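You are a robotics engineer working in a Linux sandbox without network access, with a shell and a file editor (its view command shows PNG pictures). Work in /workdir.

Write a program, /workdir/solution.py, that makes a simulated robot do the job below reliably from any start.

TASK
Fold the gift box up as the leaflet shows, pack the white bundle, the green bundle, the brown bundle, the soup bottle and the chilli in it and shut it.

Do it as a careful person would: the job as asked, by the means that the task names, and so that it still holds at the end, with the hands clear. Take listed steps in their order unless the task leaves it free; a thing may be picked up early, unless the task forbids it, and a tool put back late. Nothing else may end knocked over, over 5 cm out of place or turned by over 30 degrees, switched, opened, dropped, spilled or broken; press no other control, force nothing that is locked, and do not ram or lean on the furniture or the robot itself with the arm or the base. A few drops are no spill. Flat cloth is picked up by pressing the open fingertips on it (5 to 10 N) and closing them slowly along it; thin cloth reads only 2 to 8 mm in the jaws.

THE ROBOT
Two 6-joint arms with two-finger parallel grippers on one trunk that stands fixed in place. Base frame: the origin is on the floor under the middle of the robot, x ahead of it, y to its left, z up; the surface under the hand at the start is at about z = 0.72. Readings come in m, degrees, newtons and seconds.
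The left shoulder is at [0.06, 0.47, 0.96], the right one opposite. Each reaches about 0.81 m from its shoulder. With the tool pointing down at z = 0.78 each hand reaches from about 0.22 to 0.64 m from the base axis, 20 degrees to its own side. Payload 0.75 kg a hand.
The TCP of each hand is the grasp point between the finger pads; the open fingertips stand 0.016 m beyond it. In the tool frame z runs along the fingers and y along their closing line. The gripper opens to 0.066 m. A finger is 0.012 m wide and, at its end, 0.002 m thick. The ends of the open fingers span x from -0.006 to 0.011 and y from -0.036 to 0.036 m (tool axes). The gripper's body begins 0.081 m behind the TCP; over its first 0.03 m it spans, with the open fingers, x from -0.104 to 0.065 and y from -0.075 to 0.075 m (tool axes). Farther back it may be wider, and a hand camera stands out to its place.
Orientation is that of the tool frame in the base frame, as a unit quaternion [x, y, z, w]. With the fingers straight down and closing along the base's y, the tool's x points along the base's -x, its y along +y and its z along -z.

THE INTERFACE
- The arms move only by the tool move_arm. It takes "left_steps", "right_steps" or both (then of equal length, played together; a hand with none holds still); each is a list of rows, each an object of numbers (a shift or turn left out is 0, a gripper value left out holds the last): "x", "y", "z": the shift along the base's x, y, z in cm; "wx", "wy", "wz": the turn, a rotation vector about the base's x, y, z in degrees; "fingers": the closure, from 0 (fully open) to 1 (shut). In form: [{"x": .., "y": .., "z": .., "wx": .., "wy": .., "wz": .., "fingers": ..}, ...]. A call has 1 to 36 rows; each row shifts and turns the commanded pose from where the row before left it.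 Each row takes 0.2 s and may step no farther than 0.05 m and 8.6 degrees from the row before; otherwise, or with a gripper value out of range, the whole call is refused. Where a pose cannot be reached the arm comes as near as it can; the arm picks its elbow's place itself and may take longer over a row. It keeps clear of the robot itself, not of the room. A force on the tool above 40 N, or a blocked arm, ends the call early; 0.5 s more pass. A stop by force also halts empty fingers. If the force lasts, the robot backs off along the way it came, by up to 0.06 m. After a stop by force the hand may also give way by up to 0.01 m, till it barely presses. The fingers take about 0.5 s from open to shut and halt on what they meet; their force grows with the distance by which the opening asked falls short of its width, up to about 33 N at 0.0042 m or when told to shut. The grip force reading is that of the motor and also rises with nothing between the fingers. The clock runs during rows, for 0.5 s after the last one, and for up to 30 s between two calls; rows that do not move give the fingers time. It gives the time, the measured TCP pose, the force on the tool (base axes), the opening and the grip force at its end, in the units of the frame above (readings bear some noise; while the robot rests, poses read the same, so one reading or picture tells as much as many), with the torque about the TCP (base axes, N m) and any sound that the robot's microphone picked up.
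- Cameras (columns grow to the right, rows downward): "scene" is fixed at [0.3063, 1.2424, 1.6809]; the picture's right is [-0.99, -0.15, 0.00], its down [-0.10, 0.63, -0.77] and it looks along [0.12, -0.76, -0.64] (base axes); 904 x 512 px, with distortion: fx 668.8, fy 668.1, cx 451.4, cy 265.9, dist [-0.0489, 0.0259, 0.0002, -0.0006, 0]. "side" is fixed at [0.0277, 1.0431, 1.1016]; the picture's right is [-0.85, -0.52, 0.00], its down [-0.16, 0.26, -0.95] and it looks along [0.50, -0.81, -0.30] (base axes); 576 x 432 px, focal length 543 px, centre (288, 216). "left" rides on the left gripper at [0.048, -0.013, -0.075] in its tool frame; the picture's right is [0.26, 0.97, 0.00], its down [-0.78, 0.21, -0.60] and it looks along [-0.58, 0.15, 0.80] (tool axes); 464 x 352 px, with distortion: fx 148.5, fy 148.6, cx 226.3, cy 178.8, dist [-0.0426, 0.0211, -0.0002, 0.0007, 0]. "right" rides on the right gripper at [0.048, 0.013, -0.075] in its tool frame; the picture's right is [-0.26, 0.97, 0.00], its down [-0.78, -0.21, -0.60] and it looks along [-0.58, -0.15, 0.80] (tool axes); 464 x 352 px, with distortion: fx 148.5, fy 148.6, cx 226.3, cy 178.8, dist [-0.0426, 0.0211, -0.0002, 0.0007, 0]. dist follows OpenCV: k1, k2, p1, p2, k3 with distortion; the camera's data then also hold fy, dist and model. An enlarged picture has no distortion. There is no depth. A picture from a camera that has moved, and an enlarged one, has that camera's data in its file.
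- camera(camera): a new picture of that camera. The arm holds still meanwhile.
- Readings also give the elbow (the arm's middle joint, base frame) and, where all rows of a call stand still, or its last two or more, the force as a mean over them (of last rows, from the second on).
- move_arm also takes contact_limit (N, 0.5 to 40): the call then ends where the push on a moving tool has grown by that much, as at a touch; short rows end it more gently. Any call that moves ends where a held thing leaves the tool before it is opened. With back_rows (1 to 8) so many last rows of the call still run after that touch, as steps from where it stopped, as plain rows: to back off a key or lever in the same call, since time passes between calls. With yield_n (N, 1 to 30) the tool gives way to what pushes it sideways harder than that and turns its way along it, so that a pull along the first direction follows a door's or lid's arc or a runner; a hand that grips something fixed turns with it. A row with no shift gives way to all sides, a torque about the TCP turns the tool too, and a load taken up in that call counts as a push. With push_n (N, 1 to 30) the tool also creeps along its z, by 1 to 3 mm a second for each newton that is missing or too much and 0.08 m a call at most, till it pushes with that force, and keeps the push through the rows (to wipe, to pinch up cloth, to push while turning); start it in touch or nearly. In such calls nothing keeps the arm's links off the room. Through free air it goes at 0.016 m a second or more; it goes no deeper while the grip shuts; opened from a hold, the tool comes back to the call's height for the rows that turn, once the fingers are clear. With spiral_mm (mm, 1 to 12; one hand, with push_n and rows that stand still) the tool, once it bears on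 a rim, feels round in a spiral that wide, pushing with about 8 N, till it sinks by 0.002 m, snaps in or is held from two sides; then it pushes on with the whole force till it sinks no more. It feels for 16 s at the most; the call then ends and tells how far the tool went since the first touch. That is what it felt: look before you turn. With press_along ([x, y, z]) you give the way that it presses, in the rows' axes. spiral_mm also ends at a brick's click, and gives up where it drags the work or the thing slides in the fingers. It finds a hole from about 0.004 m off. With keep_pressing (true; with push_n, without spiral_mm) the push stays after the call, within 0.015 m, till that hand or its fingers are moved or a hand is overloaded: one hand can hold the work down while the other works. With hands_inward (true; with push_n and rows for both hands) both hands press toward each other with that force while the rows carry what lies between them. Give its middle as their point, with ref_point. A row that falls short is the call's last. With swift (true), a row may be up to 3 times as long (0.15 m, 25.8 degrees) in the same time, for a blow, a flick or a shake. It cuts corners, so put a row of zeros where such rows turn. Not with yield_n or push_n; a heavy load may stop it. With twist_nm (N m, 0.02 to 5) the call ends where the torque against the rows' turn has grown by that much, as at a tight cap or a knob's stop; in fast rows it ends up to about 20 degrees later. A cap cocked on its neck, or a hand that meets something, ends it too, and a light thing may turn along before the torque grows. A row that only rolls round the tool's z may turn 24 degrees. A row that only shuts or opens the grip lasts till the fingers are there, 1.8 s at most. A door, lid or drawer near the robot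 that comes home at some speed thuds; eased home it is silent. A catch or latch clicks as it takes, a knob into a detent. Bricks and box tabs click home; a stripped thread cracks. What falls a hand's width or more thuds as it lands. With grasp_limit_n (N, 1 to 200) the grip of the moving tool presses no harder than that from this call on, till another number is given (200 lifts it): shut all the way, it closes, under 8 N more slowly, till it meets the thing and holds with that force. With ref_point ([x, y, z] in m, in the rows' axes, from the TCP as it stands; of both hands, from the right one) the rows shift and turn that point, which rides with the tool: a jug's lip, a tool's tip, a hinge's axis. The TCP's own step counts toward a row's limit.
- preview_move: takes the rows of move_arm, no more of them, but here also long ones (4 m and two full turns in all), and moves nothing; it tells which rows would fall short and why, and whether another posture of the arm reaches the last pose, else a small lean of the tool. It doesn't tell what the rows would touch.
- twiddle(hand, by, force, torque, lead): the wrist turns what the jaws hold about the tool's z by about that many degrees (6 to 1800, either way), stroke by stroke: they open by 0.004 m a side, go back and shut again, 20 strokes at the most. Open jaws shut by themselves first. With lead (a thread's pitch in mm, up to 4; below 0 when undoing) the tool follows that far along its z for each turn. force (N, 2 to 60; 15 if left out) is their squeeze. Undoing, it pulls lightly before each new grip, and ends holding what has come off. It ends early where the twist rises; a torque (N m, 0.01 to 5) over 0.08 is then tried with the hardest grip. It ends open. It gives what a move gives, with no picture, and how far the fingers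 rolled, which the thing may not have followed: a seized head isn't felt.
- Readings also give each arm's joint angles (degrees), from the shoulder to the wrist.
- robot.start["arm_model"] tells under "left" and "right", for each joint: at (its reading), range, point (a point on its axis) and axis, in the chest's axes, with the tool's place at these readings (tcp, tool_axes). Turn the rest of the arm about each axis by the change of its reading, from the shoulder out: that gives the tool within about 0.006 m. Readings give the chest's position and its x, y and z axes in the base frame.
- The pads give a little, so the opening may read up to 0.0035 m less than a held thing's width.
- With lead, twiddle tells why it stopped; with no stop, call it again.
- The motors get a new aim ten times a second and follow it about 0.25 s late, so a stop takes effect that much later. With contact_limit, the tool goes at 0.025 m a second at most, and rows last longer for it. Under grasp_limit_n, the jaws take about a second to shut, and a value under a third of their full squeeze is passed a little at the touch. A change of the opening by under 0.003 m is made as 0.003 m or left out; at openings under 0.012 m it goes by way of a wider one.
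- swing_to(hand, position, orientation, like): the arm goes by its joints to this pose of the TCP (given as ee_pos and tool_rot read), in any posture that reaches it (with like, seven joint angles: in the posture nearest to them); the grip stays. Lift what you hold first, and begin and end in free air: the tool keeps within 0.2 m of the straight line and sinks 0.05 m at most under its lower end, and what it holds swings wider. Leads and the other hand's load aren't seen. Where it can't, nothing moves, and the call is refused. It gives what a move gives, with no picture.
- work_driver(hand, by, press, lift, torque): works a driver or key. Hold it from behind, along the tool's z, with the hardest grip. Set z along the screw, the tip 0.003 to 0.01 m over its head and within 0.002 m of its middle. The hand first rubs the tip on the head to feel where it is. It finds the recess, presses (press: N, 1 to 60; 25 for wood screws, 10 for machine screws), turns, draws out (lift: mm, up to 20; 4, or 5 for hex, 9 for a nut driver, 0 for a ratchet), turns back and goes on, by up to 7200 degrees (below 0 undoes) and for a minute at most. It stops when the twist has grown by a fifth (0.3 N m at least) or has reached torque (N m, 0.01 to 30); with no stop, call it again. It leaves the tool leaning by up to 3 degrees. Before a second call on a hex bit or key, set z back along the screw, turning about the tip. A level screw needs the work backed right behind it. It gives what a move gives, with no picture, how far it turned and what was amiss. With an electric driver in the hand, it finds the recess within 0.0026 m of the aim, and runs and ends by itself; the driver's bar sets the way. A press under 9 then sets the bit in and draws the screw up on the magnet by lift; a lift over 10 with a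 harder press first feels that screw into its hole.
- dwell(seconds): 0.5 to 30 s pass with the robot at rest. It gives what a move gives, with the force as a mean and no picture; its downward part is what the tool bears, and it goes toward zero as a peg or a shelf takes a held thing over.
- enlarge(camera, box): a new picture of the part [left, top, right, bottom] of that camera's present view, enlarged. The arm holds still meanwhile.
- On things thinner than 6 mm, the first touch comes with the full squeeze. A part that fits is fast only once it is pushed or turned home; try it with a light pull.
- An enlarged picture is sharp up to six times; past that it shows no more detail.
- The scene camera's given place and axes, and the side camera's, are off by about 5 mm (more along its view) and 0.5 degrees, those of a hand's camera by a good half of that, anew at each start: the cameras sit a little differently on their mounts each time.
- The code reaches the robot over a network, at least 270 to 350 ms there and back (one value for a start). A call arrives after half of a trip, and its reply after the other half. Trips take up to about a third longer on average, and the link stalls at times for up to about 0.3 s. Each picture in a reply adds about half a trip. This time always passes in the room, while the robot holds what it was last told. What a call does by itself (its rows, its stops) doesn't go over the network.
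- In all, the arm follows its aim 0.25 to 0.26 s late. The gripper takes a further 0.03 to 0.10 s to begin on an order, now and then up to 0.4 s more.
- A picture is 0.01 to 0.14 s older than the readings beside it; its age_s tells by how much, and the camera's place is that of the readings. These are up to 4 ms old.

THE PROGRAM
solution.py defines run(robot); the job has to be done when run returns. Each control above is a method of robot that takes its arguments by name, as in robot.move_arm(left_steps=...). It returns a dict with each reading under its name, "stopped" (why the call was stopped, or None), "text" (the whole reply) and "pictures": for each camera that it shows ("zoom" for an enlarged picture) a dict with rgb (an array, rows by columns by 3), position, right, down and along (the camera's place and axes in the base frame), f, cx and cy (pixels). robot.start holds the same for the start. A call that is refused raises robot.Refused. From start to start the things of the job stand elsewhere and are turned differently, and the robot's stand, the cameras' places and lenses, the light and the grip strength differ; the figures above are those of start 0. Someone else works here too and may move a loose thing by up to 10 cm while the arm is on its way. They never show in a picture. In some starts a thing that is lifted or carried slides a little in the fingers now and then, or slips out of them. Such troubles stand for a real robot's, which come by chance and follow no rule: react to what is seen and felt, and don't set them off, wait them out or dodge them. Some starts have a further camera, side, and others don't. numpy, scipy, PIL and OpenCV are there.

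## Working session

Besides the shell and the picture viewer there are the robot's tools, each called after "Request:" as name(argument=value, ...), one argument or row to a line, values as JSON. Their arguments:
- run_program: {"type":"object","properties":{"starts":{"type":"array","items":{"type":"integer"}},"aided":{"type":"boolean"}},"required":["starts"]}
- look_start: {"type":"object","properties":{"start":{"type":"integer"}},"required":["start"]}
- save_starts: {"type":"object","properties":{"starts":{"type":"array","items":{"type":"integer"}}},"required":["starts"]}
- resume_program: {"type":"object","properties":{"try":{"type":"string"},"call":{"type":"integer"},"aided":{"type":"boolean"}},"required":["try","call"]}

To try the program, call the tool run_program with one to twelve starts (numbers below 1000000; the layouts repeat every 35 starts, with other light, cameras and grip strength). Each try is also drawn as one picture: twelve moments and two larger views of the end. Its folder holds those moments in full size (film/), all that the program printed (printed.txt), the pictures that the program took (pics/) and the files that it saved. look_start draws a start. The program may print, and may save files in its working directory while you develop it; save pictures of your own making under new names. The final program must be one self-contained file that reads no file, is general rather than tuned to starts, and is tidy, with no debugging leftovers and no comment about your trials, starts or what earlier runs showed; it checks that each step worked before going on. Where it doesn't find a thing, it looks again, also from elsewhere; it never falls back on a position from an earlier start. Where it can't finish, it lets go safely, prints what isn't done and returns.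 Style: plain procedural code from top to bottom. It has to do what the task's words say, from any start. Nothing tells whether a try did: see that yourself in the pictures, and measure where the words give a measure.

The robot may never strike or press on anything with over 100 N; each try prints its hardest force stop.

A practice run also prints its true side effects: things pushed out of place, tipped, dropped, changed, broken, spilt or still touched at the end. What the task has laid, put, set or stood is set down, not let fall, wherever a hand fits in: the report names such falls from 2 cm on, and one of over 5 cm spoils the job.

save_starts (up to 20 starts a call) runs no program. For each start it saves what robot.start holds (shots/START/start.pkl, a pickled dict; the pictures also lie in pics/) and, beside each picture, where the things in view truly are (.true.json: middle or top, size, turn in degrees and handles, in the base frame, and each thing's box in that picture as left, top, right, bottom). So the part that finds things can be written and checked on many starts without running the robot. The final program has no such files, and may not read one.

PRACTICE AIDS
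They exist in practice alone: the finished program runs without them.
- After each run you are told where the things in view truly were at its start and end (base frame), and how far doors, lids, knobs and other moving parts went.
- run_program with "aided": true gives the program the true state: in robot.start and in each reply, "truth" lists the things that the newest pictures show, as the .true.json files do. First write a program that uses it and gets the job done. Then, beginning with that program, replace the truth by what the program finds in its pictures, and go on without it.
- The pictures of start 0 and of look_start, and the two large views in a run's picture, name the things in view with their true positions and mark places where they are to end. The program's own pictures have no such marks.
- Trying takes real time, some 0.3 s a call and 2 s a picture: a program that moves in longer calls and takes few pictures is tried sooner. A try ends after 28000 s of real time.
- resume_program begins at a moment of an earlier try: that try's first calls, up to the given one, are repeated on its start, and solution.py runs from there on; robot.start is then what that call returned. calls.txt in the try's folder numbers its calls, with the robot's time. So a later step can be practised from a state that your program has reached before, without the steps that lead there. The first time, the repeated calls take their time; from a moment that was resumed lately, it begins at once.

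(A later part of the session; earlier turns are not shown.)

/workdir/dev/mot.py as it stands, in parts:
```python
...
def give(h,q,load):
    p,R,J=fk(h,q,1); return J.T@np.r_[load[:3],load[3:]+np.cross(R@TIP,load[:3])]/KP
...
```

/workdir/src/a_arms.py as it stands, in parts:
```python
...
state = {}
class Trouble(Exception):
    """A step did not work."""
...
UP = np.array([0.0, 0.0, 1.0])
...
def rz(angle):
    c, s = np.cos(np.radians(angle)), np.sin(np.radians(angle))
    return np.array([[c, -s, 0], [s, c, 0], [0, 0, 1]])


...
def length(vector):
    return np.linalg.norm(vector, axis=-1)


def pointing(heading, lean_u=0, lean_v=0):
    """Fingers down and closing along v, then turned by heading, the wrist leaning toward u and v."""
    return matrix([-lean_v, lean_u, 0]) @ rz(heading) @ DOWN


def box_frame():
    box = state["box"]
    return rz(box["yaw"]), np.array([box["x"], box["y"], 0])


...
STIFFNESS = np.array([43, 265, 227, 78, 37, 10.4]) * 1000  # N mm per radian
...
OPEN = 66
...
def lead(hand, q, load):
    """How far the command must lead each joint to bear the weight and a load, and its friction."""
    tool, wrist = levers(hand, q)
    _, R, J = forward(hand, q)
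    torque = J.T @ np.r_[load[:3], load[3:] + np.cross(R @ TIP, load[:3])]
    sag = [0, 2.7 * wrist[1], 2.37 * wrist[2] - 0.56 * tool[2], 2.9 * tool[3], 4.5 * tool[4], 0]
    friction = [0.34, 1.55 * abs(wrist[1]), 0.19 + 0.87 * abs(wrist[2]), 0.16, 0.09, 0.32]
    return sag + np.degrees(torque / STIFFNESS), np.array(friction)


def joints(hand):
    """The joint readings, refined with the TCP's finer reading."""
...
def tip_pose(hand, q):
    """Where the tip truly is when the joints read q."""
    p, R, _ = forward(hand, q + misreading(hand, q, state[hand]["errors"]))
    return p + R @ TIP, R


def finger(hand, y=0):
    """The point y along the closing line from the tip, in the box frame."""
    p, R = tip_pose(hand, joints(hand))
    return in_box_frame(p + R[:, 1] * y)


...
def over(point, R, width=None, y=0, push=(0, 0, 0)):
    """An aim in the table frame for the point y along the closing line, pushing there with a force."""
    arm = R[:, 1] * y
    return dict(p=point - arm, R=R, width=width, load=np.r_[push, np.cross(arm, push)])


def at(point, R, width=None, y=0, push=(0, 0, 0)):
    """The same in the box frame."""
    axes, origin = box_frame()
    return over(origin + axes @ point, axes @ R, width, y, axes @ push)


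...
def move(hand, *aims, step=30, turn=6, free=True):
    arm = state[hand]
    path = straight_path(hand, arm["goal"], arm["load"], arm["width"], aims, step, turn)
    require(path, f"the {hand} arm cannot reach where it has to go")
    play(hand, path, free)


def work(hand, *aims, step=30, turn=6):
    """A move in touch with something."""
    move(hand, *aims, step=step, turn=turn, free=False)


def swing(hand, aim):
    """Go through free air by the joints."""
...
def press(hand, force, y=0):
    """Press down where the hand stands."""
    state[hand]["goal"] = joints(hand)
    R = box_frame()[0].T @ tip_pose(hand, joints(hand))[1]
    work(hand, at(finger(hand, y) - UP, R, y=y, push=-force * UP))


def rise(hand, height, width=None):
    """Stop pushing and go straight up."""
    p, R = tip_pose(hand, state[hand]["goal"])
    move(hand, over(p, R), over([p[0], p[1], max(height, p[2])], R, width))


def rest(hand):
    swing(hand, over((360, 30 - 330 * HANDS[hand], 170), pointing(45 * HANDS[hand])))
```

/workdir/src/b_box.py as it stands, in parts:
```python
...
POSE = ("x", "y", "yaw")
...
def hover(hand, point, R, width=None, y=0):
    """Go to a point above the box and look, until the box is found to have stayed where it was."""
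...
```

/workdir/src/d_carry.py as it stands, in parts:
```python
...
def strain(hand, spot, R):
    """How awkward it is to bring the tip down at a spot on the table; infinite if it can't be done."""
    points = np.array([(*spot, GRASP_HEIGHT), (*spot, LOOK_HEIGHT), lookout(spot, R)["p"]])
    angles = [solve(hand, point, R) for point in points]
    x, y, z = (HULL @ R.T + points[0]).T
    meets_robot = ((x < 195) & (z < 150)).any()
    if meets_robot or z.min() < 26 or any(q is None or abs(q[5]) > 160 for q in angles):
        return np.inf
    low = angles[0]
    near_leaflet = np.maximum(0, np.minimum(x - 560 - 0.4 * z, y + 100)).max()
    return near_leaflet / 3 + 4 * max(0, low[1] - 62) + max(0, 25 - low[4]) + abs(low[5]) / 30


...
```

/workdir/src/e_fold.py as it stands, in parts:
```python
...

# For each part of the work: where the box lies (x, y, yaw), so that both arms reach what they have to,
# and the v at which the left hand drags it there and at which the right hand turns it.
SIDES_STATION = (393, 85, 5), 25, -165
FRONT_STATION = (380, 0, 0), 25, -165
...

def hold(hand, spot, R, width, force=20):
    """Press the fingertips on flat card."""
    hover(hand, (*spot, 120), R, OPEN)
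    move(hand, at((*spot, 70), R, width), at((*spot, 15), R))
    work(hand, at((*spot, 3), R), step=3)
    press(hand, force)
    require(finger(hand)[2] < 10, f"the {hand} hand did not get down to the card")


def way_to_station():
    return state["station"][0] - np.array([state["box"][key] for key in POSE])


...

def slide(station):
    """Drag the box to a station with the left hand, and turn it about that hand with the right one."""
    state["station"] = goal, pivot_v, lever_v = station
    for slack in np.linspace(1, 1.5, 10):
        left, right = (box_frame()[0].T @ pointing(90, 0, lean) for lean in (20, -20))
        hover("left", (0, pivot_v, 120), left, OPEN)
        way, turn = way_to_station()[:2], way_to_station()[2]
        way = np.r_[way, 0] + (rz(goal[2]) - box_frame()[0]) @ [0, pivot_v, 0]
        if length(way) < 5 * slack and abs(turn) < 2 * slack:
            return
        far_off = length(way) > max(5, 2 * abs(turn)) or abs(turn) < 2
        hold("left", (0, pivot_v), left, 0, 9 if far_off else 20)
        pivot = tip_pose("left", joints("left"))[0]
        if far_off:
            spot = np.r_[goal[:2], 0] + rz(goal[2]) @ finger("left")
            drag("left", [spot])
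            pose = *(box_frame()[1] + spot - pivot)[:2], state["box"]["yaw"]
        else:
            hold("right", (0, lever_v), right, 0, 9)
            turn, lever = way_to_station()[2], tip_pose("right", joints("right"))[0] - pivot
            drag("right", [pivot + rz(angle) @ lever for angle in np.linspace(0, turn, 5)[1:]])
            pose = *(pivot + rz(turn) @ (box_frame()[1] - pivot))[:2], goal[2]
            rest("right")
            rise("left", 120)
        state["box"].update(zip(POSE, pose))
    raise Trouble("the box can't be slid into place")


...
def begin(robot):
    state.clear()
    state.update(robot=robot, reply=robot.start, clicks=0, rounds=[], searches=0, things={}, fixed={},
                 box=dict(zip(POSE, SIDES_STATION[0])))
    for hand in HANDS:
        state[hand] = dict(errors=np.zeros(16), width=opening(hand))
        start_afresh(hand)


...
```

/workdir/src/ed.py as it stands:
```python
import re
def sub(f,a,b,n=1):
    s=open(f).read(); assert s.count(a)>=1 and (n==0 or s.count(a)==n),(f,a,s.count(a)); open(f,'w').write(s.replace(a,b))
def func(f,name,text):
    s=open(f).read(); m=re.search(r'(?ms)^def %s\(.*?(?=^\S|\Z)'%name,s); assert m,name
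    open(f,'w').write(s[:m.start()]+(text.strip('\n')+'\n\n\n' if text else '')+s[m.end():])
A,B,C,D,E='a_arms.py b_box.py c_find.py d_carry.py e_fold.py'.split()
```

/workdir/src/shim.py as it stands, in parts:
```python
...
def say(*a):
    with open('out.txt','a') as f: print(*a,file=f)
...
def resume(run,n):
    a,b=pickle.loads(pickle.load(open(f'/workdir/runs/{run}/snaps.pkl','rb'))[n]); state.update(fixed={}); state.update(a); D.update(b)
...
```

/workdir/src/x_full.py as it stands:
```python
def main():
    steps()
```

```bash
cd /workdir/src && python3 - <<'EOF'
from ed import *
s=open(E).read(); a=s.index('# For each part of the work'); b=s.index('def hold(')
s=s[:a]+'''# Where the box lies (x, y, yaw) for each part of the work, so that both arms reach what they have to.
SIDES_STATION, FRONT_STATION, LID_STATION = (393, 85, 5), (380, 0, 0), (403, -72, 0)


'''+s[b:]
open(E,'w').write(s)
sub(E,'SIDES_STATION[0]','SIDES_STATION')
sub(E,'state["station"][0]','state["station"]')
func(E,'drag','''
def drag(hand, poses):
    """Pull the box through these poses (x, y, yaw) under the pressing fingertips, and let go."""
    point, (start, R) = finger(hand), tip_pose(hand, joints(hand))
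    aims = []
    for pose in poses:
        state["box"].update(zip(POSE, pose))
        end = at(point, R)["p"]
        push = 2.6 * (end - start) / length(end - start) - 9 * UP
        aims += [over(start, R, push=push)] * (not aims) + [over(end, R, push=push)]
        start = end
    work(hand, *aims, step=12)
    miss = (end - tip_pose(hand, joints(hand))[0]) * [1, 1, 0]
    work(hand, over(end + miss, R, push=push), step=5)
    press(hand, 0)
    rise(hand, 120)
''')
func(E,'slide','''
def slide(station):
    """Drag the box to a station by its floor, and turn it by its lid while the other hand pins the floor."""
    state["station"] = station
    pin = np.array([0, -25, 0])
    for slack in np.linspace(1, 1.5, 10):
        left, right = (box_frame()[0].T @ pointing(90, 0, lean) for lean in (20, -20))
        hover("left", (0, 25, 120), left, OPEN)
        (axes, origin), turn = box_frame(), way_to_station()[2]
        way = np.r_[station[:2], 0] + rz(station[2]) @ pin - origin - axes @ pin
        if length(way) < 5 * slack and abs(turn) < 2 * slack:
            return
        if length(way) > 12 or abs(turn) < 2 * slack:
            hold("left", (0, 25), left, 0, 9)
            drag("left", [(*(origin + way)[:2], state["box"]["yaw"])])
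            continue
        move("left", at((0, 165, 120), left))
        hold("right", pin[:2], right, 0, 4)
        hold("left", (0, 165), left, 0, 9)
        axes, origin = box_frame()
        drag("left", [(*(origin + axes @ pin - rz(yaw) @ pin)[:2], yaw)
                      for yaw in np.linspace(state["box"]["yaw"], station[2], 4)[1:]])
        rise("right", 120)
        rest("right")
    raise Trouble("the box can't be slid into place")
''')
sub(D,'''any(q is None or abs(q[5]) > 160 for q in angles):
        return np.inf
''','''any(q is None or q[4] < 15 or abs(q[5]) > 160 for q in angles):
        return np.inf
    if np.ptp(angles, axis=0)[3] > 70:
        return np.inf
''')
EOF
./mk x_full.py; python3 dry.py $(seq 0 19) | cut -c1-150 | grep -v DONE
cat > x_in.py <<'EOF'
def main():
    resume('054_start11',N)
    slide(SIDES_STATION); slide((380,0,15)); slide(FRONT_STATION)
EOF
grep "== raise" ../runs/054_*/out.txt
```

```text
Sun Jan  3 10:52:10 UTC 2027
../runs/054_start1/out.txt:== raise_sides 148 t348
../runs/054_start11/out.txt:== raise_sides 134 t331
../runs/054_start13/out.txt:== raise_sides 177 t428
../runs/054_start16/out.txt:== raise_sides 173 t421
../runs/054_start18/out.txt:== raise_sides 145 t359
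../runs/054_start19/out.txt:== raise_sides 149 t349
../runs/054_start3/out.txt:== raise_sides 203 t491
../runs/054_start6/out.txt:== raise_sides 166 t382
../runs/054_start9/out.txt:== raise_sides 146 t369
```

```bash
cd /workdir/src && cat > x_in.py <<'EOF'
def main():
    resume('054_start1',148)
    slide(SIDES_STATION); slide((400,100,-25)); slide(SIDES_STATION)
EOF
./mk x_in.py
```

```text
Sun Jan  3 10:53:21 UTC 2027
```

Request:
resume_program(
  try="054_start1",
  call=148,
  aided=true,
)

```text
start 1: the program ran to its end; ended at 1140 s after 416 calls; force stops 0; side effects: none; picture: runs/055_start1/film.png
truly, at the start (base frame, m): gift box middle [0.391, 0.119, 0.721], turned 34.0 degrees; white bundle middle [0.344, -0.133, 0.73], turned -35.0 degrees; gift box inside top [0.39, 0.12, 0.723], turned 34.0 degrees; green bundle middle [0.52, -0.347, 0.73], turned 162.0 degrees; brown bundle middle [0.356, -0.35, 0.73], turned -126.0 degrees; soup bottle middle [0.595, -0.113, 0.732], turned -170.0 degrees; chilli middle [0.611, -0.191, 0.733], turned -2.0 degrees; gift box left side middle [0.285, 0.046, 0.721], turned to 0.0 degrees (shut 90.0, open 0.0); gift box left front ear middle [0.346, -0.042, 0.721], turned to -0.0 degrees (shut 90.0, open 0.0); gift box front wall middle [0.452, 0.029, 0.721], turned to -0.0 degrees (shut 90.0, open 0.0); gift box wall top middle [0.469, 0.005, 0.721], turned to -0.0 degrees (shut 90.0, open 0.0); gift box inner wall middle [0.486, -0.02, 0.721], turned to -0.0 degrees (shut 90.0, open 0.0); gift box left back ear middle [0.225, 0.135, 0.721], turned to 0.0 degrees (shut 90.0, open 0.0); gift box back wall middle [0.33, 0.208, 0.721], turned to -0.0 degrees (shut 90.0, open 0.0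); gift box right side middle [0.497, 0.191, 0.721], turned to 0.0 degrees (shut 90.0, open 0.0); gift box right front ear middle [0.557, 0.102, 0.721], turned to -0.0 degrees (shut 90.0, open 0.0)
truly, at the end (base frame, m): gift box middle [0.396, 0.081, 0.722], turned 2.0 degrees; white bundle middle [0.361, -0.519, 0.73], turned -91.0 degrees; gift box inside top [0.396, 0.082, 0.723], turned 2.0 degrees; green bundle middle [0.424, -0.518, 0.73], turned 89.0 degrees; brown bundle middle [0.301, -0.519, 0.73], turned -91.0 degrees; soup bottle middle [0.528, -0.475, 0.732], turned 134.0 degrees; chilli middle [0.483, -0.52, 0.733], turned -32.0 degrees; gift box back wall middle [0.392, 0.189, 0.722], turned to -0.0 degrees (shut 90.0, open 0.0); gift box left side middle [0.267, 0.076, 0.722], turned to 0.0 degrees (shut 90.0, open 0.0); gift box right side middle [0.524, 0.086, 0.722], turned to 0.0 degrees (shut 90.0, open 0.0); gift box left back ear middle [0.264, 0.183, 0.722], turned to 0.0 degrees (shut 90.0, open 0.0); gift box front wall middle [0.4, -0.027, 0.722], turned to 0.0 degrees (shut 90.0, open 0.0); gift box right back ear middle [0.52, 0.193, 0.722], turned to 0.0 degrees (shut 90.0, open 0.0); gift box lid middle [0.388, 0.292, 0.721], turned to 0.0 degrees (shut 90.0, open 0.0); gift box wall top middle [0.401, -0.057, 0.722], turned to -0.0 degrees (shut 90.0, open 0.0); gift box left front ear middle [0.272, -0.031, 0.722], turned to 0.0 degrees (shut 90.0, open 0.0)
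truly, parts that move: gift box left side turns from 90 (shut) to 0 (open) degrees: 0 at the start, 0 to 0 on the way, 0 at the end; gift box left front ear turns from 90 (shut) to 0 (open) degrees: -0 at the start, -0 to -0 on the way, 0 at the end; gift box front wall turns from 90 (shut) to 0 (open) degrees: -0 at the start, -0 to -0 on the way, 0 at the end; gift box wall top turns from 90 (shut) to 0 (open) degrees: -0 at the start, -0 to -0 on the way, -0 at the end; gift box inner wall turns from 90 (shut) to 0 (open) degrees: -0 at the start, -0 to -0 on the way, -0 at the end; gift box left back ear turns from 90 (shut) to 0 (open) degrees: 0 at the start, 0 to 0 on the way, 0 at the end; gift box back wall turns from 90 (shut) to 0 (open) degrees: -0 at the start, -0 to -0 on the way, -0 at the end; gift box right side turns from 90 (shut) to 0 (open) degrees: 0 at the start, 0 to 0 on the way, 0 at the end
```

```bash
cd /workdir; dev/last | grep -v "hold:\|drag:10"
```

```text
/workdir/runs/055_start1
406 drag:12 L(0 167 4.9) e(-1 2 -1) f(-2 -1 -10) w0.0 [398,80,-14,t0]
407 drag:13 L(0 166 5.1) e(0 0 1) f(1 -1 -3) w0.0 
413 slide:6 see l 177/0.99 [0.6 1.4 0.6] 
416 slide:6 see l 175/0.99 [0.1 1.4 0.6] 
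431 drag:12 L(0 168 5.1) e(0 3 -1) f(-2 -1 -9) w0.0 
432 drag:13 L(0 168 5.3) e(0 0 1) f(0 -1 -2) w0.0 
438 slide:6 see l 168/0.98 [0.4 1.6 0.9] 
441 slide:6 see l 174/0.99 [0.3 1.5 1. ] 
456 drag:12 L(1 165 5.2) e(1 3 0) f(-2 -1 -10) w0.0 
457 drag:13 L(1 165 5.1) e(0 0 1) f(1 -1 -2) w0.0 
463 slide:6 see l 172/0.99 [0.1 1.1 0.9] 
478 drag:12 L(-1 166 4.9) e(-2 3 0) f(-2 -1 -9) w0.0 
479 drag:13 L(-1 166 5.3) e(0 0 1) f(1 -1 -3) w0.0 
485 slide:6 see l 174/1.00 [0.1 1.4 1.2] 
500 drag:12 L(0 164 5.1) e(1 0 0) f(-2 -1 -10) w0.0 
501 drag:13 L(0 164 5.2) e(0 0 1) f(1 -1 -3) w0.0 
507 slide:6 see l 173/0.99 [0.4 1.  0.5] 
522 drag:12 L(0 164 5.1) e(2 -1 0) f(-3 0 -10) w0.0 
523 drag:13 L(0 164 5.1) e(0 0 1) f(1 -1 -2) w0.0 
529 slide:6 see l 172/0.99 [0.4 1.7 1.1] 
544 drag:12 L(-2 166 5.4) e(1 1 1) f(-2 -1 -12) w0.0 [384,89,2,t0]
545 drag:13 L(-2 165 5.5) e(0 0 1) f(1 -1 -3) w0.0 
551 slide:6 see l 174/0.99 [-0.1  1.3  0.4] 
559 drag:12 L(3 23 5.3) e(1 1 0) f(1 -1 -8) w0.0 [395,82,2,t0]
560 drag:13 L(4 21 5.4) e(1 -1 1) f(0 0 -1) w0.0 [396,80,2,t0]
564 slide:6 see l 172/0.99 [-0.3  0.9  1. ] 
DONE 564 t1139 {'x': 396, 'y': 81, 'yaw': 2, 'Fr': 0, 'To': 0, 'Ba': 0, 'Li': 0, 'FS': 0, 'FBE': 0, 'NS': 0, 'NBE': 0, 'NFE': 0}
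```

```bash
cd /workdir; grep "drag:10\|drag:12.*\[" runs/055_start1/out.txt | cut -c1-100; sed -n '/^463/,/^485/p' runs/055_start1/out.txt
```

```text
158 drag:10 L(2 26 5.1) e(1 2 0) f(-2 -2 -9) w0.0 [381,82,33,t0]
159 drag:12 L(0 24 5.0) e(0 1 0) f(-2 -2 -9) w0.0 [380,79,33,t0]
183 drag:10 L(-6 160 5.0) e(-7 -4 1) f(4 2 -9) w0.0 [413,83,18,t0]
184 drag:12 L(4 163 5.3) e(-4 -6 1) f(3 2 -9) w0.0 [416,84,16,t0]
201 drag:10 L(-4 24 5.1) e(-5 1 0) f(0 -4 -13) w0.0 [385,80,15,t0]
221 drag:10 L(-5 164 5.1) e(-6 0 0) f(3 0 -9) w0.0 [396,81,10,t0]
222 drag:12 L(2 163 4.9) e(-6 -1 0) f(3 1 -9) w0.0 [399,80,9,t0]
243 drag:10 L(0 163 4.9) e(-3 -1 0) f(3 0 -9) w0.0 [404,80,7,t0]
244 drag:12 L(3 163 5.0) e(-3 -2 0) f(3 0 -9) w0.0 [406,80,6,t0]
258 drag:10 L(-2 26 5.3) e(-4 0 0) f(-1 -1 -11) w0.0 [389,82,6,t0]
259 drag:12 L(-3 26 4.9) e(-9 1 0) f(1 -3 -13) w0.0 [388,82,6,t0]
274 drag:10 L(1 27 5.2) e(-1 3 0) f(1 0 -12) w0.0 [385,100,6,t0]
294 drag:10 L(-3 163 5.3) e(-3 -1 0) f(4 0 -10) w0.0 [419,89,-11,t0]
295 drag:12 L(1 164 5.3) e(-2 -2 0) f(5 0 -10) w0.0 [420,89,-12,t0]
312 drag:10 L(-3 24 5.4) e(-5 -1 0) f(1 -2 -13) w0.0 [392,98,-13,t0]
313 drag:12 L(-4 24 5.1) e(-10 -1 0) f(3 -3 -15) w0.0 [391,98,-13,t0]
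332 drag:10 L(-1 166 5.2) e(-2 1 0) f(3 0 -9) w0.0 [406,94,-19,t0]
333 drag:12 L(2 166 5.3) e(-2 3 0) f(2 0 -9) w0.0 [407,93,-20,t0]
354 drag:10 L(-2 166 5.4) e(-2 1 0) f(3 0 -9) w0.0 [413,91,-23,t0]
355 drag:12 L(1 167 5.3) e(-2 1 0) f(3 0 -10) w0.0 [415,90,-23,t0]
369 drag:10 L(-1 23 5.4) e(-3 -1 0) f(1 -1 -13) w0.0 [397,98,-23,t0]
370 drag:12 L(-1 23 5.0) e(-6 -1 0) f(2 -2 -13) w0.0 [396,98,-23,t0]
385 drag:10 L(5 26 5.3) e(2 1 0) f(2 -2 -9) w0.0 [406,80,-23,t0]
405 drag:10 L(1 167 5.3) e(0 1 0) f(-2 0 -10) w0.0 [399,80,-14,t0]
406 drag:12 L(0 167 4.9) e(-1 2 -1) f(-2 -1 -10) w0.0 [398,80,-14,t0]
430 drag:10 L(1 168 5.6) e(0 1 0) f(-2 -1 -10) w0.0 [393,80,-10,t0]
455 drag:10 L(2 165 5.3) e(1 1 0) f(-2 -1 -10) w0.0 [389,82,-6,t0]
477 drag:10 L(0 166 5.4) e(-1 1 0) f(-2 -1 -9) w0.0 [387,84,-4,t0]
499 drag:10 L(1 164 5.2) e(1 0 0) f(-1 -1 -11) w0.0 [386,87,-1,t0]
521 drag:10 L(3 164 5.3) e(3 0 0) f(-2 -1 -11) w0.0 [385,88,0,t0]
543 drag:10 L(2 166 5.1) e(2 0 0) f(-2 -1 -11) w0.0 [384,89,1,t0]
544 drag:12 L(-2 166 5.4) e(1 1 1) f(-2 -1 -12) w0.0 [384,89,2,t0]
558 drag:10 L(3 23 5.3) e(0 1 0) f(1 -1 -8) w0.0 [394,82,2,t0]
559 drag:12 L(3 23 5.3) e(1 1 0) f(1 -1 -8) w0.0 [395,82,2,t0]
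463 slide:6 see l 172/0.99 [0.1 1.1 0.9] 
467 hold:2 see r 161/0.99 [ 0.6 -0.3  0.6] 
469 hold:4 R(1 -24 5.3) e(1 1 2) f(0 0 -1) w0.0 [389,83,-6,t0]
470 hold:5 R(2 -24 5.2) e(0 0 1) f(1 1 -5) w0.0 [390,83,-6,t0]
473 hold:2 see l 141/0.98 [0.2 0.6 0.8] 
475 hold:4 L(0 165 5.4) e(0 0 2) f(1 -1 -4) w0.0 
476 hold:5 L(0 165 5.3) e(0 0 1) f(0 0 -12) w0.0 
477 drag:10 L(0 166 5.4) e(-1 1 0) f(-2 -1 -9) w0.0 [387,84,-4,t0]
478 drag:12 L(-1 166 4.9) e(-2 3 0) f(-2 -1 -9) w0.0 
479 drag:13 L(-1 166 5.3) e(0 0 1) f(1 -1 -3) w0.0 
485 slide:6 see l 174/1.00 [0.1 1.4 1.2] 
```

```bash
cd /workdir/src && cat > x_in.py <<'EOF'
def main():
    resume('054_start1',148)
    A=box_frame()[0].T
    hold('right',(-40,-120),A@pointing(90,0,-25),0,28)
    for h,lu,lv,w in ((90,0,0,0),(90,0,0,66),(90,0,8,0),(90,0,20,0),(-90,0,8,0),(-90,0,20,0),(-90,0,30,0),(0,0,8,0),(0,0,20,0),(0,0,30,0)):
        R=A@pointing(h,lu,lv); P=np.array([0,70,3.])
        swing('left',at(P+60*UP,R,w)); move('left',at(P+12*UP,R)); move('left',at(P,R),step=3,free=False); 
        state['left']['goal']=joints('left'); P=finger('left'); move('left',at(P,R,push=-7*UP),free=False)
        say(h,lu,lv,w,P)
        for d in (35,-35):
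            work('left',at(P+A@[d,0,0],R,push=-7*UP),step=8)
        rise('left',60)
EOF
./mk x_in.py
```

```text
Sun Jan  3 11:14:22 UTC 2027
```

Request:
resume_program(
  try="054_start1",
  call=148,
  aided=true,
)

```text
start 1: the program ran to its end; ended at 416 s after 32 calls; force stops 1, the hardest at 49 N; side effects: gift box is still touched; gift box front is still touched; gift box back is still touched; picture: runs/056_start1/film.png
truly, at the start (base frame, m): gift box middle [0.391, 0.119, 0.721], turned 34.0 degrees; white bundle middle [0.344, -0.133, 0.73], turned -35.0 degrees; gift box inside top [0.39, 0.12, 0.723], turned 34.0 degrees; green bundle middle [0.52, -0.347, 0.73], turned 162.0 degrees; brown bundle middle [0.356, -0.35, 0.73], turned -126.0 degrees; soup bottle middle [0.595, -0.113, 0.732], turned -170.0 degrees; chilli middle [0.611, -0.191, 0.733], turned -2.0 degrees; gift box left side middle [0.285, 0.046, 0.721], turned to 0.0 degrees (shut 90.0, open 0.0); gift box left front ear middle [0.346, -0.042, 0.721], turned to -0.0 degrees (shut 90.0, open 0.0); gift box front wall middle [0.452, 0.029, 0.721], turned to -0.0 degrees (shut 90.0, open 0.0); gift box wall top middle [0.469, 0.005, 0.721], turned to -0.0 degrees (shut 90.0, open 0.0); gift box inner wall middle [0.486, -0.02, 0.721], turned to -0.0 degrees (shut 90.0, open 0.0); gift box left back ear middle [0.225, 0.135, 0.721], turned to 0.0 degrees (shut 90.0, open 0.0); gift box back wall middle [0.33, 0.208, 0.721], turned to -0.0 degrees (shut 90.0, open 0.0); gift box right side middle [0.497, 0.191, 0.721], turned to 0.0 degrees (shut 90.0, open 0.0); gift box right front ear middle [0.557, 0.102, 0.721], turned to -0.0 degrees (shut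 90.0, open 0.0)
truly, at the end (base frame, m): gift box middle [0.408, 0.112, 0.721], turned 31.0 degrees; white bundle middle [0.361, -0.519, 0.73], turned -91.0 degrees; gift box inside top [0.407, 0.114, 0.723], turned 31.0 degrees; green bundle middle [0.424, -0.518, 0.73], turned 89.0 degrees; brown bundle middle [0.301, -0.519, 0.73], turned -91.0 degrees; soup bottle middle [0.528, -0.475, 0.732], turned 134.0 degrees; chilli middle [0.483, -0.52, 0.733], turned -32.0 degrees; gift box back wall middle [0.352, 0.205, 0.722], turned to 0.0 degrees (shut 90.0, open 0.0); gift box wall top middle [0.479, -0.006, 0.722], turned to 0.5 degrees (shut 90.0, open 0.0); gift box front wall middle [0.464, 0.02, 0.721], turned to -0.0 degrees (shut 90.0, open 0.0); gift box inner wall middle [0.494, -0.031, 0.722], turned to 0.0 degrees (shut 90.0, open 0.0); gift box left front ear middle [0.354, -0.046, 0.722], turned to 0.0 degrees (shut 90.0, open 0.0); gift box left back ear middle [0.243, 0.139, 0.722], turned to 0.1 degrees (shut 90.0, open 0.0); gift box lid middle [0.299, 0.293, 0.722], turned to -0.0 degrees (shut 90.0, open 0.0); gift box right back ear middle [0.462, 0.271, 0.722], turned to 0.1 degrees (shut 90.0, open 0.0); gift box left side middle [0.298, 0.046, 0.722], turned to 0.1 degrees (shut 90.0, open 0.0)
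truly, parts that move: gift box left side turns from 90 (shut) to 0 (open) degrees: 0 at the start, 0 to 0.1 on the way, 0.1 at the end; gift box left front ear turns from 90 (shut) to 0 (open) degrees: -0 at the start, -0 to -0 on the way, 0 at the end; gift box front wall turns from 90 (shut) to 0 (open) degrees: -0 at the start, -0.1 to -0 on the way, -0 at the end; gift box wall top turns from 90 (shut) to 0 (open) degrees: -0 at the start, -0 to 0.5 on the way, 0.5 at the end; gift box inner wall turns from 90 (shut) to 0 (open) degrees: -0 at the start, -0 to -0 on the way, 0 at the end; gift box left back ear turns from 90 (shut) to 0 (open) degrees: 0 at the start, 0 to 0.1 on the way, 0.1 at the end; gift box back wall turns from 90 (shut) to 0 (open) degrees: -0 at the start, -0 to -0 on the way, 0 at the end; gift box right side turns from 90 (shut) to 0 (open) degrees: 0 at the start, 0 to 0 on the way, 0 at the end
```

```bash
cd /workdir; dev/last | grep -v "hold:\|drag:10"
```

```text
/workdir/runs/056_start1
90 0 0 0 [-1.  69.6  3.4]
159 main:10 L(9 57 3.4) e(-18 7 0) f(4 -4 -11) w0.0 [397,118,33,t0]
160 main:10 L(-23 89 3.0) e(7 0 0) f(-2 0 -7) w0.0 [394,118,34,t0]
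90 0 0 66 [-0.6 67.5  3.7]
166 main:10 L(13 51 3.8) e(-15 4 0) f(3 -3 -10) w64.3 [398,117,33,t0]
167 main:10 L(-24 88 3.1) e(5 1 -1) f(-1 -1 -7) w66.0 
90 0 8 0 [-1.7 69.   4.1]
173 main:10 L(5 63 3.4) e(-22 14 -1) f(5 -8 -14) w0.0 [405,114,31,t0]
174 main:10 L(-27 90 3.8) e(4 1 0) f(-1 -1 -7) w0.0 [402,115,32,t0]
90 0 20 0 [-1.3 69.5  4.9]
180 ! ['stopped in row 6 (left hand): the force on the tool passed its limit at 49 N (the readings are from after the stop); the commanded pose is now the measured one']
180 main:10 L(3 64 5.4) e(0 0 0) f(0 0 0) w0.0 [408,112,31,t0]
FAIL 180 Trouble('the left arm was stopped on its way') wrapped:1457 work:283 move:278 play:1462 play:247 require:25 
```

```bash
cd /workdir/src && python3 - <<'EOF'
from ed import *
sub(A,'''    friction = [0.34, 1.55 * abs(wrist[1]), 0.19 + 0.87 * abs(wrist[2]), 0.16, 0.09, 0.32]
    return sag + np.degrees(torque / STIFFNESS), np.array(friction)''','''    give = np.degrees(torque / STIFFNESS)
    friction = [0.34, max(0.15, abs(1.55 * wrist[1] + 0.5 * give[1])), 0.19 + abs(0.87 * wrist[2] + 0.45 * give[2]),
                0.16, 0.09, 0.32]
    return sag + give, np.array(friction)''')
EOF
cat > x_in.py <<'EOF'
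def main():
    resume('054_start1',148)
    A=box_frame()[0].T
    hold('right',(-40,-120),A@pointing(90,0,-25),0,28)
    for h,lu,lv,w in ((90,0,0,0),(90,0,20,0),(0,0,20,0)):
        R=A@pointing(h,lu,lv); P=np.array([0,70,3.])
        swing('left',at(P+60*UP,R,w)); move('left',at(P+12*UP,R)); move('left',at(P,R),step=3,free=False); 
        state['left']['goal']=joints('left'); P=finger('left'); move('left',at(P,R,push=-7*UP),free=False)
        say(h,lu,lv,w,P)
        for d in ((1,0,0),(-1,0,0),(0,1,0),(0,-1,0)):
            d=A@d; P=finger('left')
            work('left',at(P,R,push=-7*UP+2*d),at(P+12*d,R,push=-7*UP+2*d),step=3)
        rise('left',60)
EOF
./mk x_in.py
```

```text
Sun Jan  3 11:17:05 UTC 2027
```

Request:
resume_program(
  try="054_start1",
  call=148,
  aided=true,
)

```text
start 1: the program ran to its end; ended at 422 s after 33 calls; force stops 0; side effects: gift box front is still touched; picture: runs/057_start1/film.png
truly, at the start (base frame, m): gift box middle [0.391, 0.119, 0.721], turned 34.0 degrees; white bundle middle [0.344, -0.133, 0.73], turned -35.0 degrees; gift box inside top [0.39, 0.12, 0.723], turned 34.0 degrees; green bundle middle [0.52, -0.347, 0.73], turned 162.0 degrees; brown bundle middle [0.356, -0.35, 0.73], turned -126.0 degrees; soup bottle middle [0.595, -0.113, 0.732], turned -170.0 degrees; chilli middle [0.611, -0.191, 0.733], turned -2.0 degrees; gift box left side middle [0.285, 0.046, 0.721], turned to 0.0 degrees (shut 90.0, open 0.0); gift box left front ear middle [0.346, -0.042, 0.721], turned to -0.0 degrees (shut 90.0, open 0.0); gift box front wall middle [0.452, 0.029, 0.721], turned to -0.0 degrees (shut 90.0, open 0.0); gift box wall top middle [0.469, 0.005, 0.721], turned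 to -0.0 degrees (shut 90.0, open 0.0); gift box inner wall middle [0.486, -0.02, 0.721], turned to -0.0 degrees (shut 90.0, open 0.0); gift box left back ear middle [0.225, 0.135, 0.721], turned to 0.0 degrees (shut 90.0, open 0.0); gift box back wall middle [0.33, 0.208, 0.721], turned to -0.0 degrees (shut 90.0, open 0.0); gift box right side middle [0.497, 0.191, 0.721], turned to 0.0 degrees (shut 90.0, open 0.0); gift box right front ear middle [0.557, 0.102, 0.721], turned to -0.0 degrees (shut 90.0, open 0.0)
truly, at the end (base frame, m): gift box middle [0.392, 0.12, 0.722], turned 34.0 degrees; white bundle middle [0.361, -0.519, 0.73], turned -91.0 degrees; gift box inside top [0.391, 0.121, 0.723], turned 34.0 degrees; green bundle middle [0.424, -0.518, 0.73], turned 89.0 degrees; brown bundle middle [0.301, -0.519, 0.73], turned -91.0 degrees; soup bottle middle [0.528, -0.475, 0.732], turned 134.0 degrees; chilli middle [0.483, -0.52, 0.733], turned -32.0 degrees; gift box wall top middle [0.47, 0.006, 0.721], turned to 0.4 degrees (shut 90.0, open 0.0); gift box front wall middle [0.453, 0.03, 0.721], turned to -0.1 degrees (shut 90.0, open 0.0); gift box inner wall middle [0.487, -0.019, 0.722], turned to -0.0 degrees (shut 90.0, open 0.0); gift box back wall middle [0.331, 0.209, 0.722], turned to 0.0 degrees (shut 90.0, open 0.0); gift box left front ear middle [0.347, -0.041, 0.722], turned to 0.0 degrees (shut 90.0, open 0.0); gift box left back ear middle [0.226, 0.136, 0.722], turned to 0.0 degrees (shut 90.0, open 0.0); gift box left side middle [0.286, 0.047, 0.722], turned to 0.0 degrees (shut 90.0, open 0.0); gift box right back ear middle [0.437, 0.281, 0.722], turned to 0.0 degrees (shut 90.0, open 0.0); gift box lid middle [0.273, 0.294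, 0.722], turned to -0.0 degrees (shut 90.0, open 0.0)
truly, parts that move: gift box left side turns from 90 (shut) to 0 (open) degrees: 0 at the start, 0 to 0 on the way, 0 at the end; gift box left front ear turns from 90 (shut) to 0 (open) degrees: -0 at the start, -0 to -0 on the way, 0 at the end; gift box front wall turns from 90 (shut) to 0 (open) degrees: -0 at the start, -0.1 to -0 on the way, -0.1 at the end; gift box wall top turns from 90 (shut) to 0 (open) degrees: -0 at the start, -0 to 0.4 on the way, 0.4 at the end; gift box inner wall turns from 90 (shut) to 0 (open) degrees: -0 at the start, -0 to -0 on the way, -0 at the end; gift box left back ear turns from 90 (shut) to 0 (open) degrees: 0 at the start, 0 to 0 on the way, 0 at the end; gift box back wall turns from 90 (shut) to 0 (open) degrees: -0 at the start, -0 to -0 on the way, 0 at the end; gift box right side turns from 90 (shut) to 0 (open) degrees: 0 at the start, 0 to 0 on the way, 0 at the end
```

```bash
cd /workdir; dev/last | grep -v "hold:\|drag:10"
```

```text
/workdir/runs/057_start1
90 0 0 0 [ 0.6 69.5  3.6]
159 main:11 L(2 68 3.3) e(-8 6 0) f(3 -3 -8) w0.0 [392,120,34,t0]
160 main:11 L(-5 75 3.3) e(2 0 0) f(-2 1 -7) w0.0 
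161 main:11 L(-1 84 3.1) e(-3 -1 0) f(2 2 -6) w0.0 
162 main:11 L(-1 84 3.2) e(7 10 0) f(-3 -5 -10) w0.0 
90 0 20 0 [ 0.6 69.3  4.9]
168 main:11 L(5 65 5.0) e(-6 3 0) f(3 -2 -9) w0.0 
169 main:11 L(-4 71 5.1) e(2 -1 0) f(-2 -1 -10) w0.0 
170 main:11 L(0 80 5.1) e(-3 -1 0) f(2 3 -6) w0.0 
171 main:11 L(-3 75 4.9) e(4 5 0) f(-2 -4 -9) w0.0 
0 0 20 0 [-1.7 69.4  3.7]
177 main:11 L(5 64 3.7) e(-3 1 0) f(2 -2 -9) w0.0 
178 main:11 L(-4 71 3.2) e(1 0 0) f(-2 -1 -9) w0.0 
179 main:11 L(1 79 3.6) e(-2 -1 0) f(2 2 -8) w0.0 
180 main:11 L(-4 71 3.5) e(2 2 0) f(-2 -3 -8) w0.0 
DONE 181 t422 {'x': 392, 'y': 120, 'yaw': 34, 'Fr': 0, 'To': 0, 'In': 0, 'Ba': 0, 'Li': 0, 'FBE': 0, 'NS': 0, 'NBE': 0, 'NFE': 0}
```

```bash
cd /workdir/src && python3 - <<'EOF'
from ed import *
sub(E,'def drag(hand, poses):','def drag(hand, poses, pull):')
sub(E,'push = 2.6 * (end - start) / length(end - start) - 9 * UP','push = pull * (end - start) / length(end - start) - 14 * UP')
sub(E,'''            hold("left", (0, 25), left, 0, 9)
            drag("left", [(*(origin + way)[:2], state["box"]["yaw"])])''','''            hold("left", (0, 25), left, 0, 14)
            drag("left", [(*(origin + way)[:2], state["box"]["yaw"])], 3.5)''')
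sub(E,'''        move("left", at((0, 165, 120), left))
        hold("right", pin[:2], right, 0, 4)
        hold("left", (0, 165), left, 0, 9)
''','''        spot = np.clip(2.5 * state["box"]["yaw"], -80, 80), 265
        swing("left", at((*spot, 120), pointing(-90)))
        hold("right", pin[:2], right, 0, 7)
        hold("left", spot, pointing(-90), 0, 14)
''')
sub(E,'station[2], 4)[1:]])','station[2], 4)[1:]], 5)')
EOF
cat > x_in.py <<'EOF'
def main():
    resume('054_start1',148)
    slide(SIDES_STATION); slide((400,100,-20)); slide(SIDES_STATION)
EOF
./mk x_in.py
```

```text
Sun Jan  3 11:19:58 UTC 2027
```

Request:
resume_program(
  try="054_start1",
  call=148,
  aided=true,
)

```text
start 1: the program ran to its end; ended at 808 s after 222 calls; force stops 0; side effects: none; picture: runs/058_start1/film.png
truly, at the start (base frame, m): gift box middle [0.391, 0.119, 0.721], turned 34.0 degrees; white bundle middle [0.344, -0.133, 0.73], turned -35.0 degrees; gift box inside top [0.39, 0.12, 0.723], turned 34.0 degrees; green bundle middle [0.52, -0.347, 0.73], turned 162.0 degrees; brown bundle middle [0.356, -0.35, 0.73], turned -126.0 degrees; soup bottle middle [0.595, -0.113, 0.732], turned -170.0 degrees; chilli middle [0.611, -0.191, 0.733], turned -2.0 degrees; gift box left side middle [0.285, 0.046, 0.721], turned to 0.0 degrees (shut 90.0, open 0.0); gift box left front ear middle [0.346, -0.042, 0.721], turned to -0.0 degrees (shut 90.0, open 0.0); gift box front wall middle [0.452, 0.029, 0.721], turned to -0.0 degrees (shut 90.0, open 0.0); gift box wall top middle [0.469, 0.005, 0.721], turned to -0.0 degrees (shut 90.0, open 0.0); gift box inner wall middle [0.486, -0.02, 0.721], turned to -0.0 degrees (shut 90.0, open 0.0);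 gift box left back ear middle [0.225, 0.135, 0.721], turned to 0.0 degrees (shut 90.0, open 0.0); gift box back wall middle [0.33, 0.208, 0.721], turned to -0.0 degrees (shut 90.0, open 0.0); gift box right side middle [0.497, 0.191, 0.721], turned to 0.0 degrees (shut 90.0, open 0.0); gift box right front ear middle [0.557, 0.102, 0.721], turned to -0.0 degrees (shut 90.0, open 0.0)
truly, at the end (base frame, m): gift box middle [0.396, 0.084, 0.722], turned 3.0 degrees; white bundle middle [0.361, -0.519, 0.73], turned -91.0 degrees; gift box inside top [0.396, 0.086, 0.723], turned 3.0 degrees; green bundle middle [0.424, -0.518, 0.73], turned 89.0 degrees; brown bundle middle [0.301, -0.519, 0.73], turned -91.0 degrees; soup bottle middle [0.528, -0.475, 0.732], turned 134.0 degrees; chilli middle [0.483, -0.52, 0.733], turned -32.0 degrees; gift box back wall middle [0.39, 0.192, 0.722], turned to -0.0 degrees (shut 90.0, open 0.0); gift box left side middle [0.268, 0.077, 0.722], turned to 0.0 degrees (shut 90.0, open 0.0); gift box right side middle [0.524, 0.09, 0.722], turned to 0.0 degrees (shut 90.0, open 0.0); gift box front wall middle [0.401, -0.024, 0.722], turned to 0.0 degrees (shut 90.0, open 0.0); gift box left back ear middle [0.263, 0.185, 0.722], turned to 0.0 degrees (shut 90.0, open 0.0); gift box right back ear middle [0.518, 0.198, 0.722], turned to 0.0 degrees (shut 90.0, open 0.0); gift box wall top middle [0.403, -0.054, 0.722], turned to 0.0 degrees (shut 90.0, open 0.0); gift box lid middle [0.385, 0.295, 0.721], turned to 0.0 degrees (shut 90.0, open 0.0); gift box left front ear middle [0.274, -0.03, 0.722], turned to 0.0 degrees (shut 90.0, open 0.0)
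truly, parts that move: gift box left side turns from 90 (shut) to 0 (open) degrees: 0 at the start, 0 to 0 on the way, 0 at the end; gift box left front ear turns from 90 (shut) to 0 (open) degrees: -0 at the start, -0 to -0 on the way, 0 at the end; gift box front wall turns from 90 (shut) to 0 (open) degrees: -0 at the start, -0 to -0 on the way, 0 at the end; gift box wall top turns from 90 (shut) to 0 (open) degrees: -0 at the start, -0 to -0 on the way, 0 at the end; gift box inner wall turns from 90 (shut) to 0 (open) degrees: -0 at the start, -0 to -0 on the way, -0 at the end; gift box left back ear turns from 90 (shut) to 0 (open) degrees: 0 at the start, 0 to 0 on the way, 0 at the end; gift box back wall turns from 90 (shut) to 0 (open) degrees: -0 at the start, -0 to -0 on the way, -0 at the end; gift box right side turns from 90 (shut) to 0 (open) degrees: 0 at the start, 0 to 0 on the way, 0 at the end
```

```bash
cd /workdir; N=300 dev/last | grep "drag:10\|drag:12.*\[\|FAIL\|DONE\|!"
```

```text
158 drag:10 L(-1 28 5.0) e(-2 3 0) f(-2 -5 -16) w0.0 [377,82,33,t0]
159 drag:12 L(-1 27 4.9) e(-4 5 0) f(-2 -5 -16) w0.0 [377,81,33,t0]
178 drag:10 L(83 267 3.6) e(2 2 1) f(1 0 -11) w0.0 [397,85,12,t0]
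200 drag:10 L(36 264 3.3) e(1 0 0) f(4 0 -13) w0.0 [405,85,6,t0]
215 drag:10 L(-2 26 5.2) e(-4 1 0) f(-1 -4 -18) w0.0 [387,83,5,t0]
216 drag:12 L(-2 26 5.1) e(-9 3 0) f(1 -5 -19) w0.0 [387,82,5,t0]
231 drag:10 L(0 23 5.2) e(-1 1 0) f(1 2 -16) w0.0 [388,98,6,t0]
251 drag:10 L(18 267 3.8) e(0 3 1) f(2 -1 -11) w0.0 [415,94,-13,t0]
269 drag:10 L(-1 25 5.1) e(-5 0 0) f(1 -3 -18) w0.0 [394,98,-14,t0]
289 drag:10 L(-29 266 3.8) e(2 1 1) f(2 0 -12) w0.0 [403,95,-19,t0]
307 drag:10 L(0 23 5.3) e(-2 -1 0) f(1 -3 -13) w0.0 [400,81,-19,t0]
308 drag:12 L(1 22 5.3) e(-4 -4 0) f(2 -3 -15) w0.0 [400,80,-19,t0]
327 drag:10 L(-47 272 2.9) e(-2 4 0) f(-4 -2 -16) w0.0 [387,82,-3,t0]
349 drag:10 L(-7 269 3.1) e(-4 3 0) f(-3 -1 -17) w0.0 [381,83,2,t0]
364 drag:10 L(0 26 5.3) e(0 2 0) f(3 -1 -14) w0.0 [393,84,3,t0]
365 drag:12 L(3 26 5.2) e(2 4 0) f(3 -1 -14) w0.0 [395,84,3,t0]
DONE 370 t807 {'x': 396, 'y': 84, 'yaw': 3, 'Fr': 0, 'To': 0, 'Ba': 0, 'Li': 0, 'FS': 0, 'FBE': 0, 'NS': 0, 'NBE': 0, 'NFE': 0}
```

```bash
cd /workdir/src && python3 - <<'EOF'
from ed import *
func(E,'drag','''
def drag(hand, poses, pull):
    """Pull the box through these poses (x, y, yaw) under the pressing fingertips, and let go."""
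    point, R = finger(hand), tip_pose(hand, joints(hand))[1]
    for pose in poses + poses[-1:]:
        state["box"].update(zip(POSE, pose))
        start, end = tip_pose(hand, joints(hand))[0], at(point, R)["p"]
        push = pull * (end - start) / max(4, length(end - start)) - 14 * UP
        work(hand, over(start, R, push=push), over(end, R, push=push), step=12)
    press(hand, 0)
    rise(hand, 120)
''')
sub(E,'''for yaw in np.linspace(state["box"]["yaw"], station[2], 4)[1:]], 5)''','''for yaw in state["box"]["yaw"] + turn * np.array([0.6, 1.2])], 5)''')
EOF
./mk x_full.py;  python3 dry.py $(seq 0 19) | cut -c1-150 | grep -v DONE
```

```text
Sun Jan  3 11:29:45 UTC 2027
0 FAIL 420 Trouble('the left arm cannot reach where it has to go') steps:1502 lift_lid:1319 wrapped:1455 work:285 move:279 require:25 
1 FAIL 422 Trouble('the left arm cannot reach where it has to go') steps:1502 lift_lid:1319 wrapped:1455 work:285 move:279 require:25 
2 FAIL 388 Trouble('the left arm cannot reach where it has to go') steps:1502 lift_lid:1319 wrapped:1455 work:285 move:279 require:25 
3 FAIL 405 Trouble('the left arm cannot reach where it has to go') steps:1502 lift_lid:1319 wrapped:1455 work:285 move:279 require:25 
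4 FAIL 387 Trouble('the left arm cannot reach where it has to go') steps:1502 lift_lid:1319 wrapped:1455 work:285 move:279 require:25 
5 FAIL 405 Trouble('the left arm cannot reach where it has to go') steps:1502 lift_lid:1319 wrapped:1455 work:285 move:279 require:25 
6 FAIL 413 Trouble('the left arm cannot reach where it has to go') steps:1502 lift_lid:1319 wrapped:1455 work:285 move:279 require:25 
7 FAIL 401 Trouble('the left arm cannot reach where it has to go') steps:1502 lift_lid:1319 wrapped:1455 work:285 move:279 require:25 
8 FAIL 420 Trouble('the left arm cannot reach where it has to go') steps:1502 lift_lid:1319 wrapped:1455 work:285 move:279 require:25 
9 FAIL 372 Trouble('the left arm cannot reach where it has to go') steps:1502 lift_lid:1319 wrapped:1455 work:285 move:279 require:25 
10 FAIL 439 Trouble('the left arm cannot reach where it has to go') steps:1502 lift_lid:1319 wrapped:1455 work:285 move:279 require:25 
11 FAIL 389 Trouble('the left arm cannot reach where it has to go') steps:1502 lift_lid:1319 wrapped:1455 work:285 move:279 require:25 
12 FAIL 404 Trouble('the left arm cannot reach where it has to go') steps:1502 lift_lid:1319 wrapped:1455 work:285 move:279 require:25 
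13 FAIL 422 Trouble('the left arm cannot reach where it has to go') steps:1502 lift_lid:1319 wrapped:1455 work:285 move:279 require:25 
14 FAIL 421 Trouble('the left arm cannot reach where it has to go') steps:1502 lift_lid:1319 wrapped:1455 work:285 move:279 require:25 
15 FAIL 386 Trouble('the left arm cannot reach where it has to go') steps:1502 lift_lid:1319 wrapped:1455 work:285 move:279 require:25 
16 FAIL 423 Trouble('the left arm cannot reach where it has to go') steps:1502 lift_lid:1319 wrapped:1455 work:285 move:279 require:25 
17 FAIL 402 Trouble('the left arm cannot reach where it has to go') steps:1502 lift_lid:1319 wrapped:1455 work:285 move:279 require:25 
18 FAIL 388 Trouble('the left arm cannot reach where it has to go') steps:1502 lift_lid:1319 wrapped:1455 work:285 move:279 require:25 
19 FAIL 423 Trouble('the left arm cannot reach where it has to go') steps:1502 lift_lid:1319 wrapped:1455 work:285 move:279 require:25 
```

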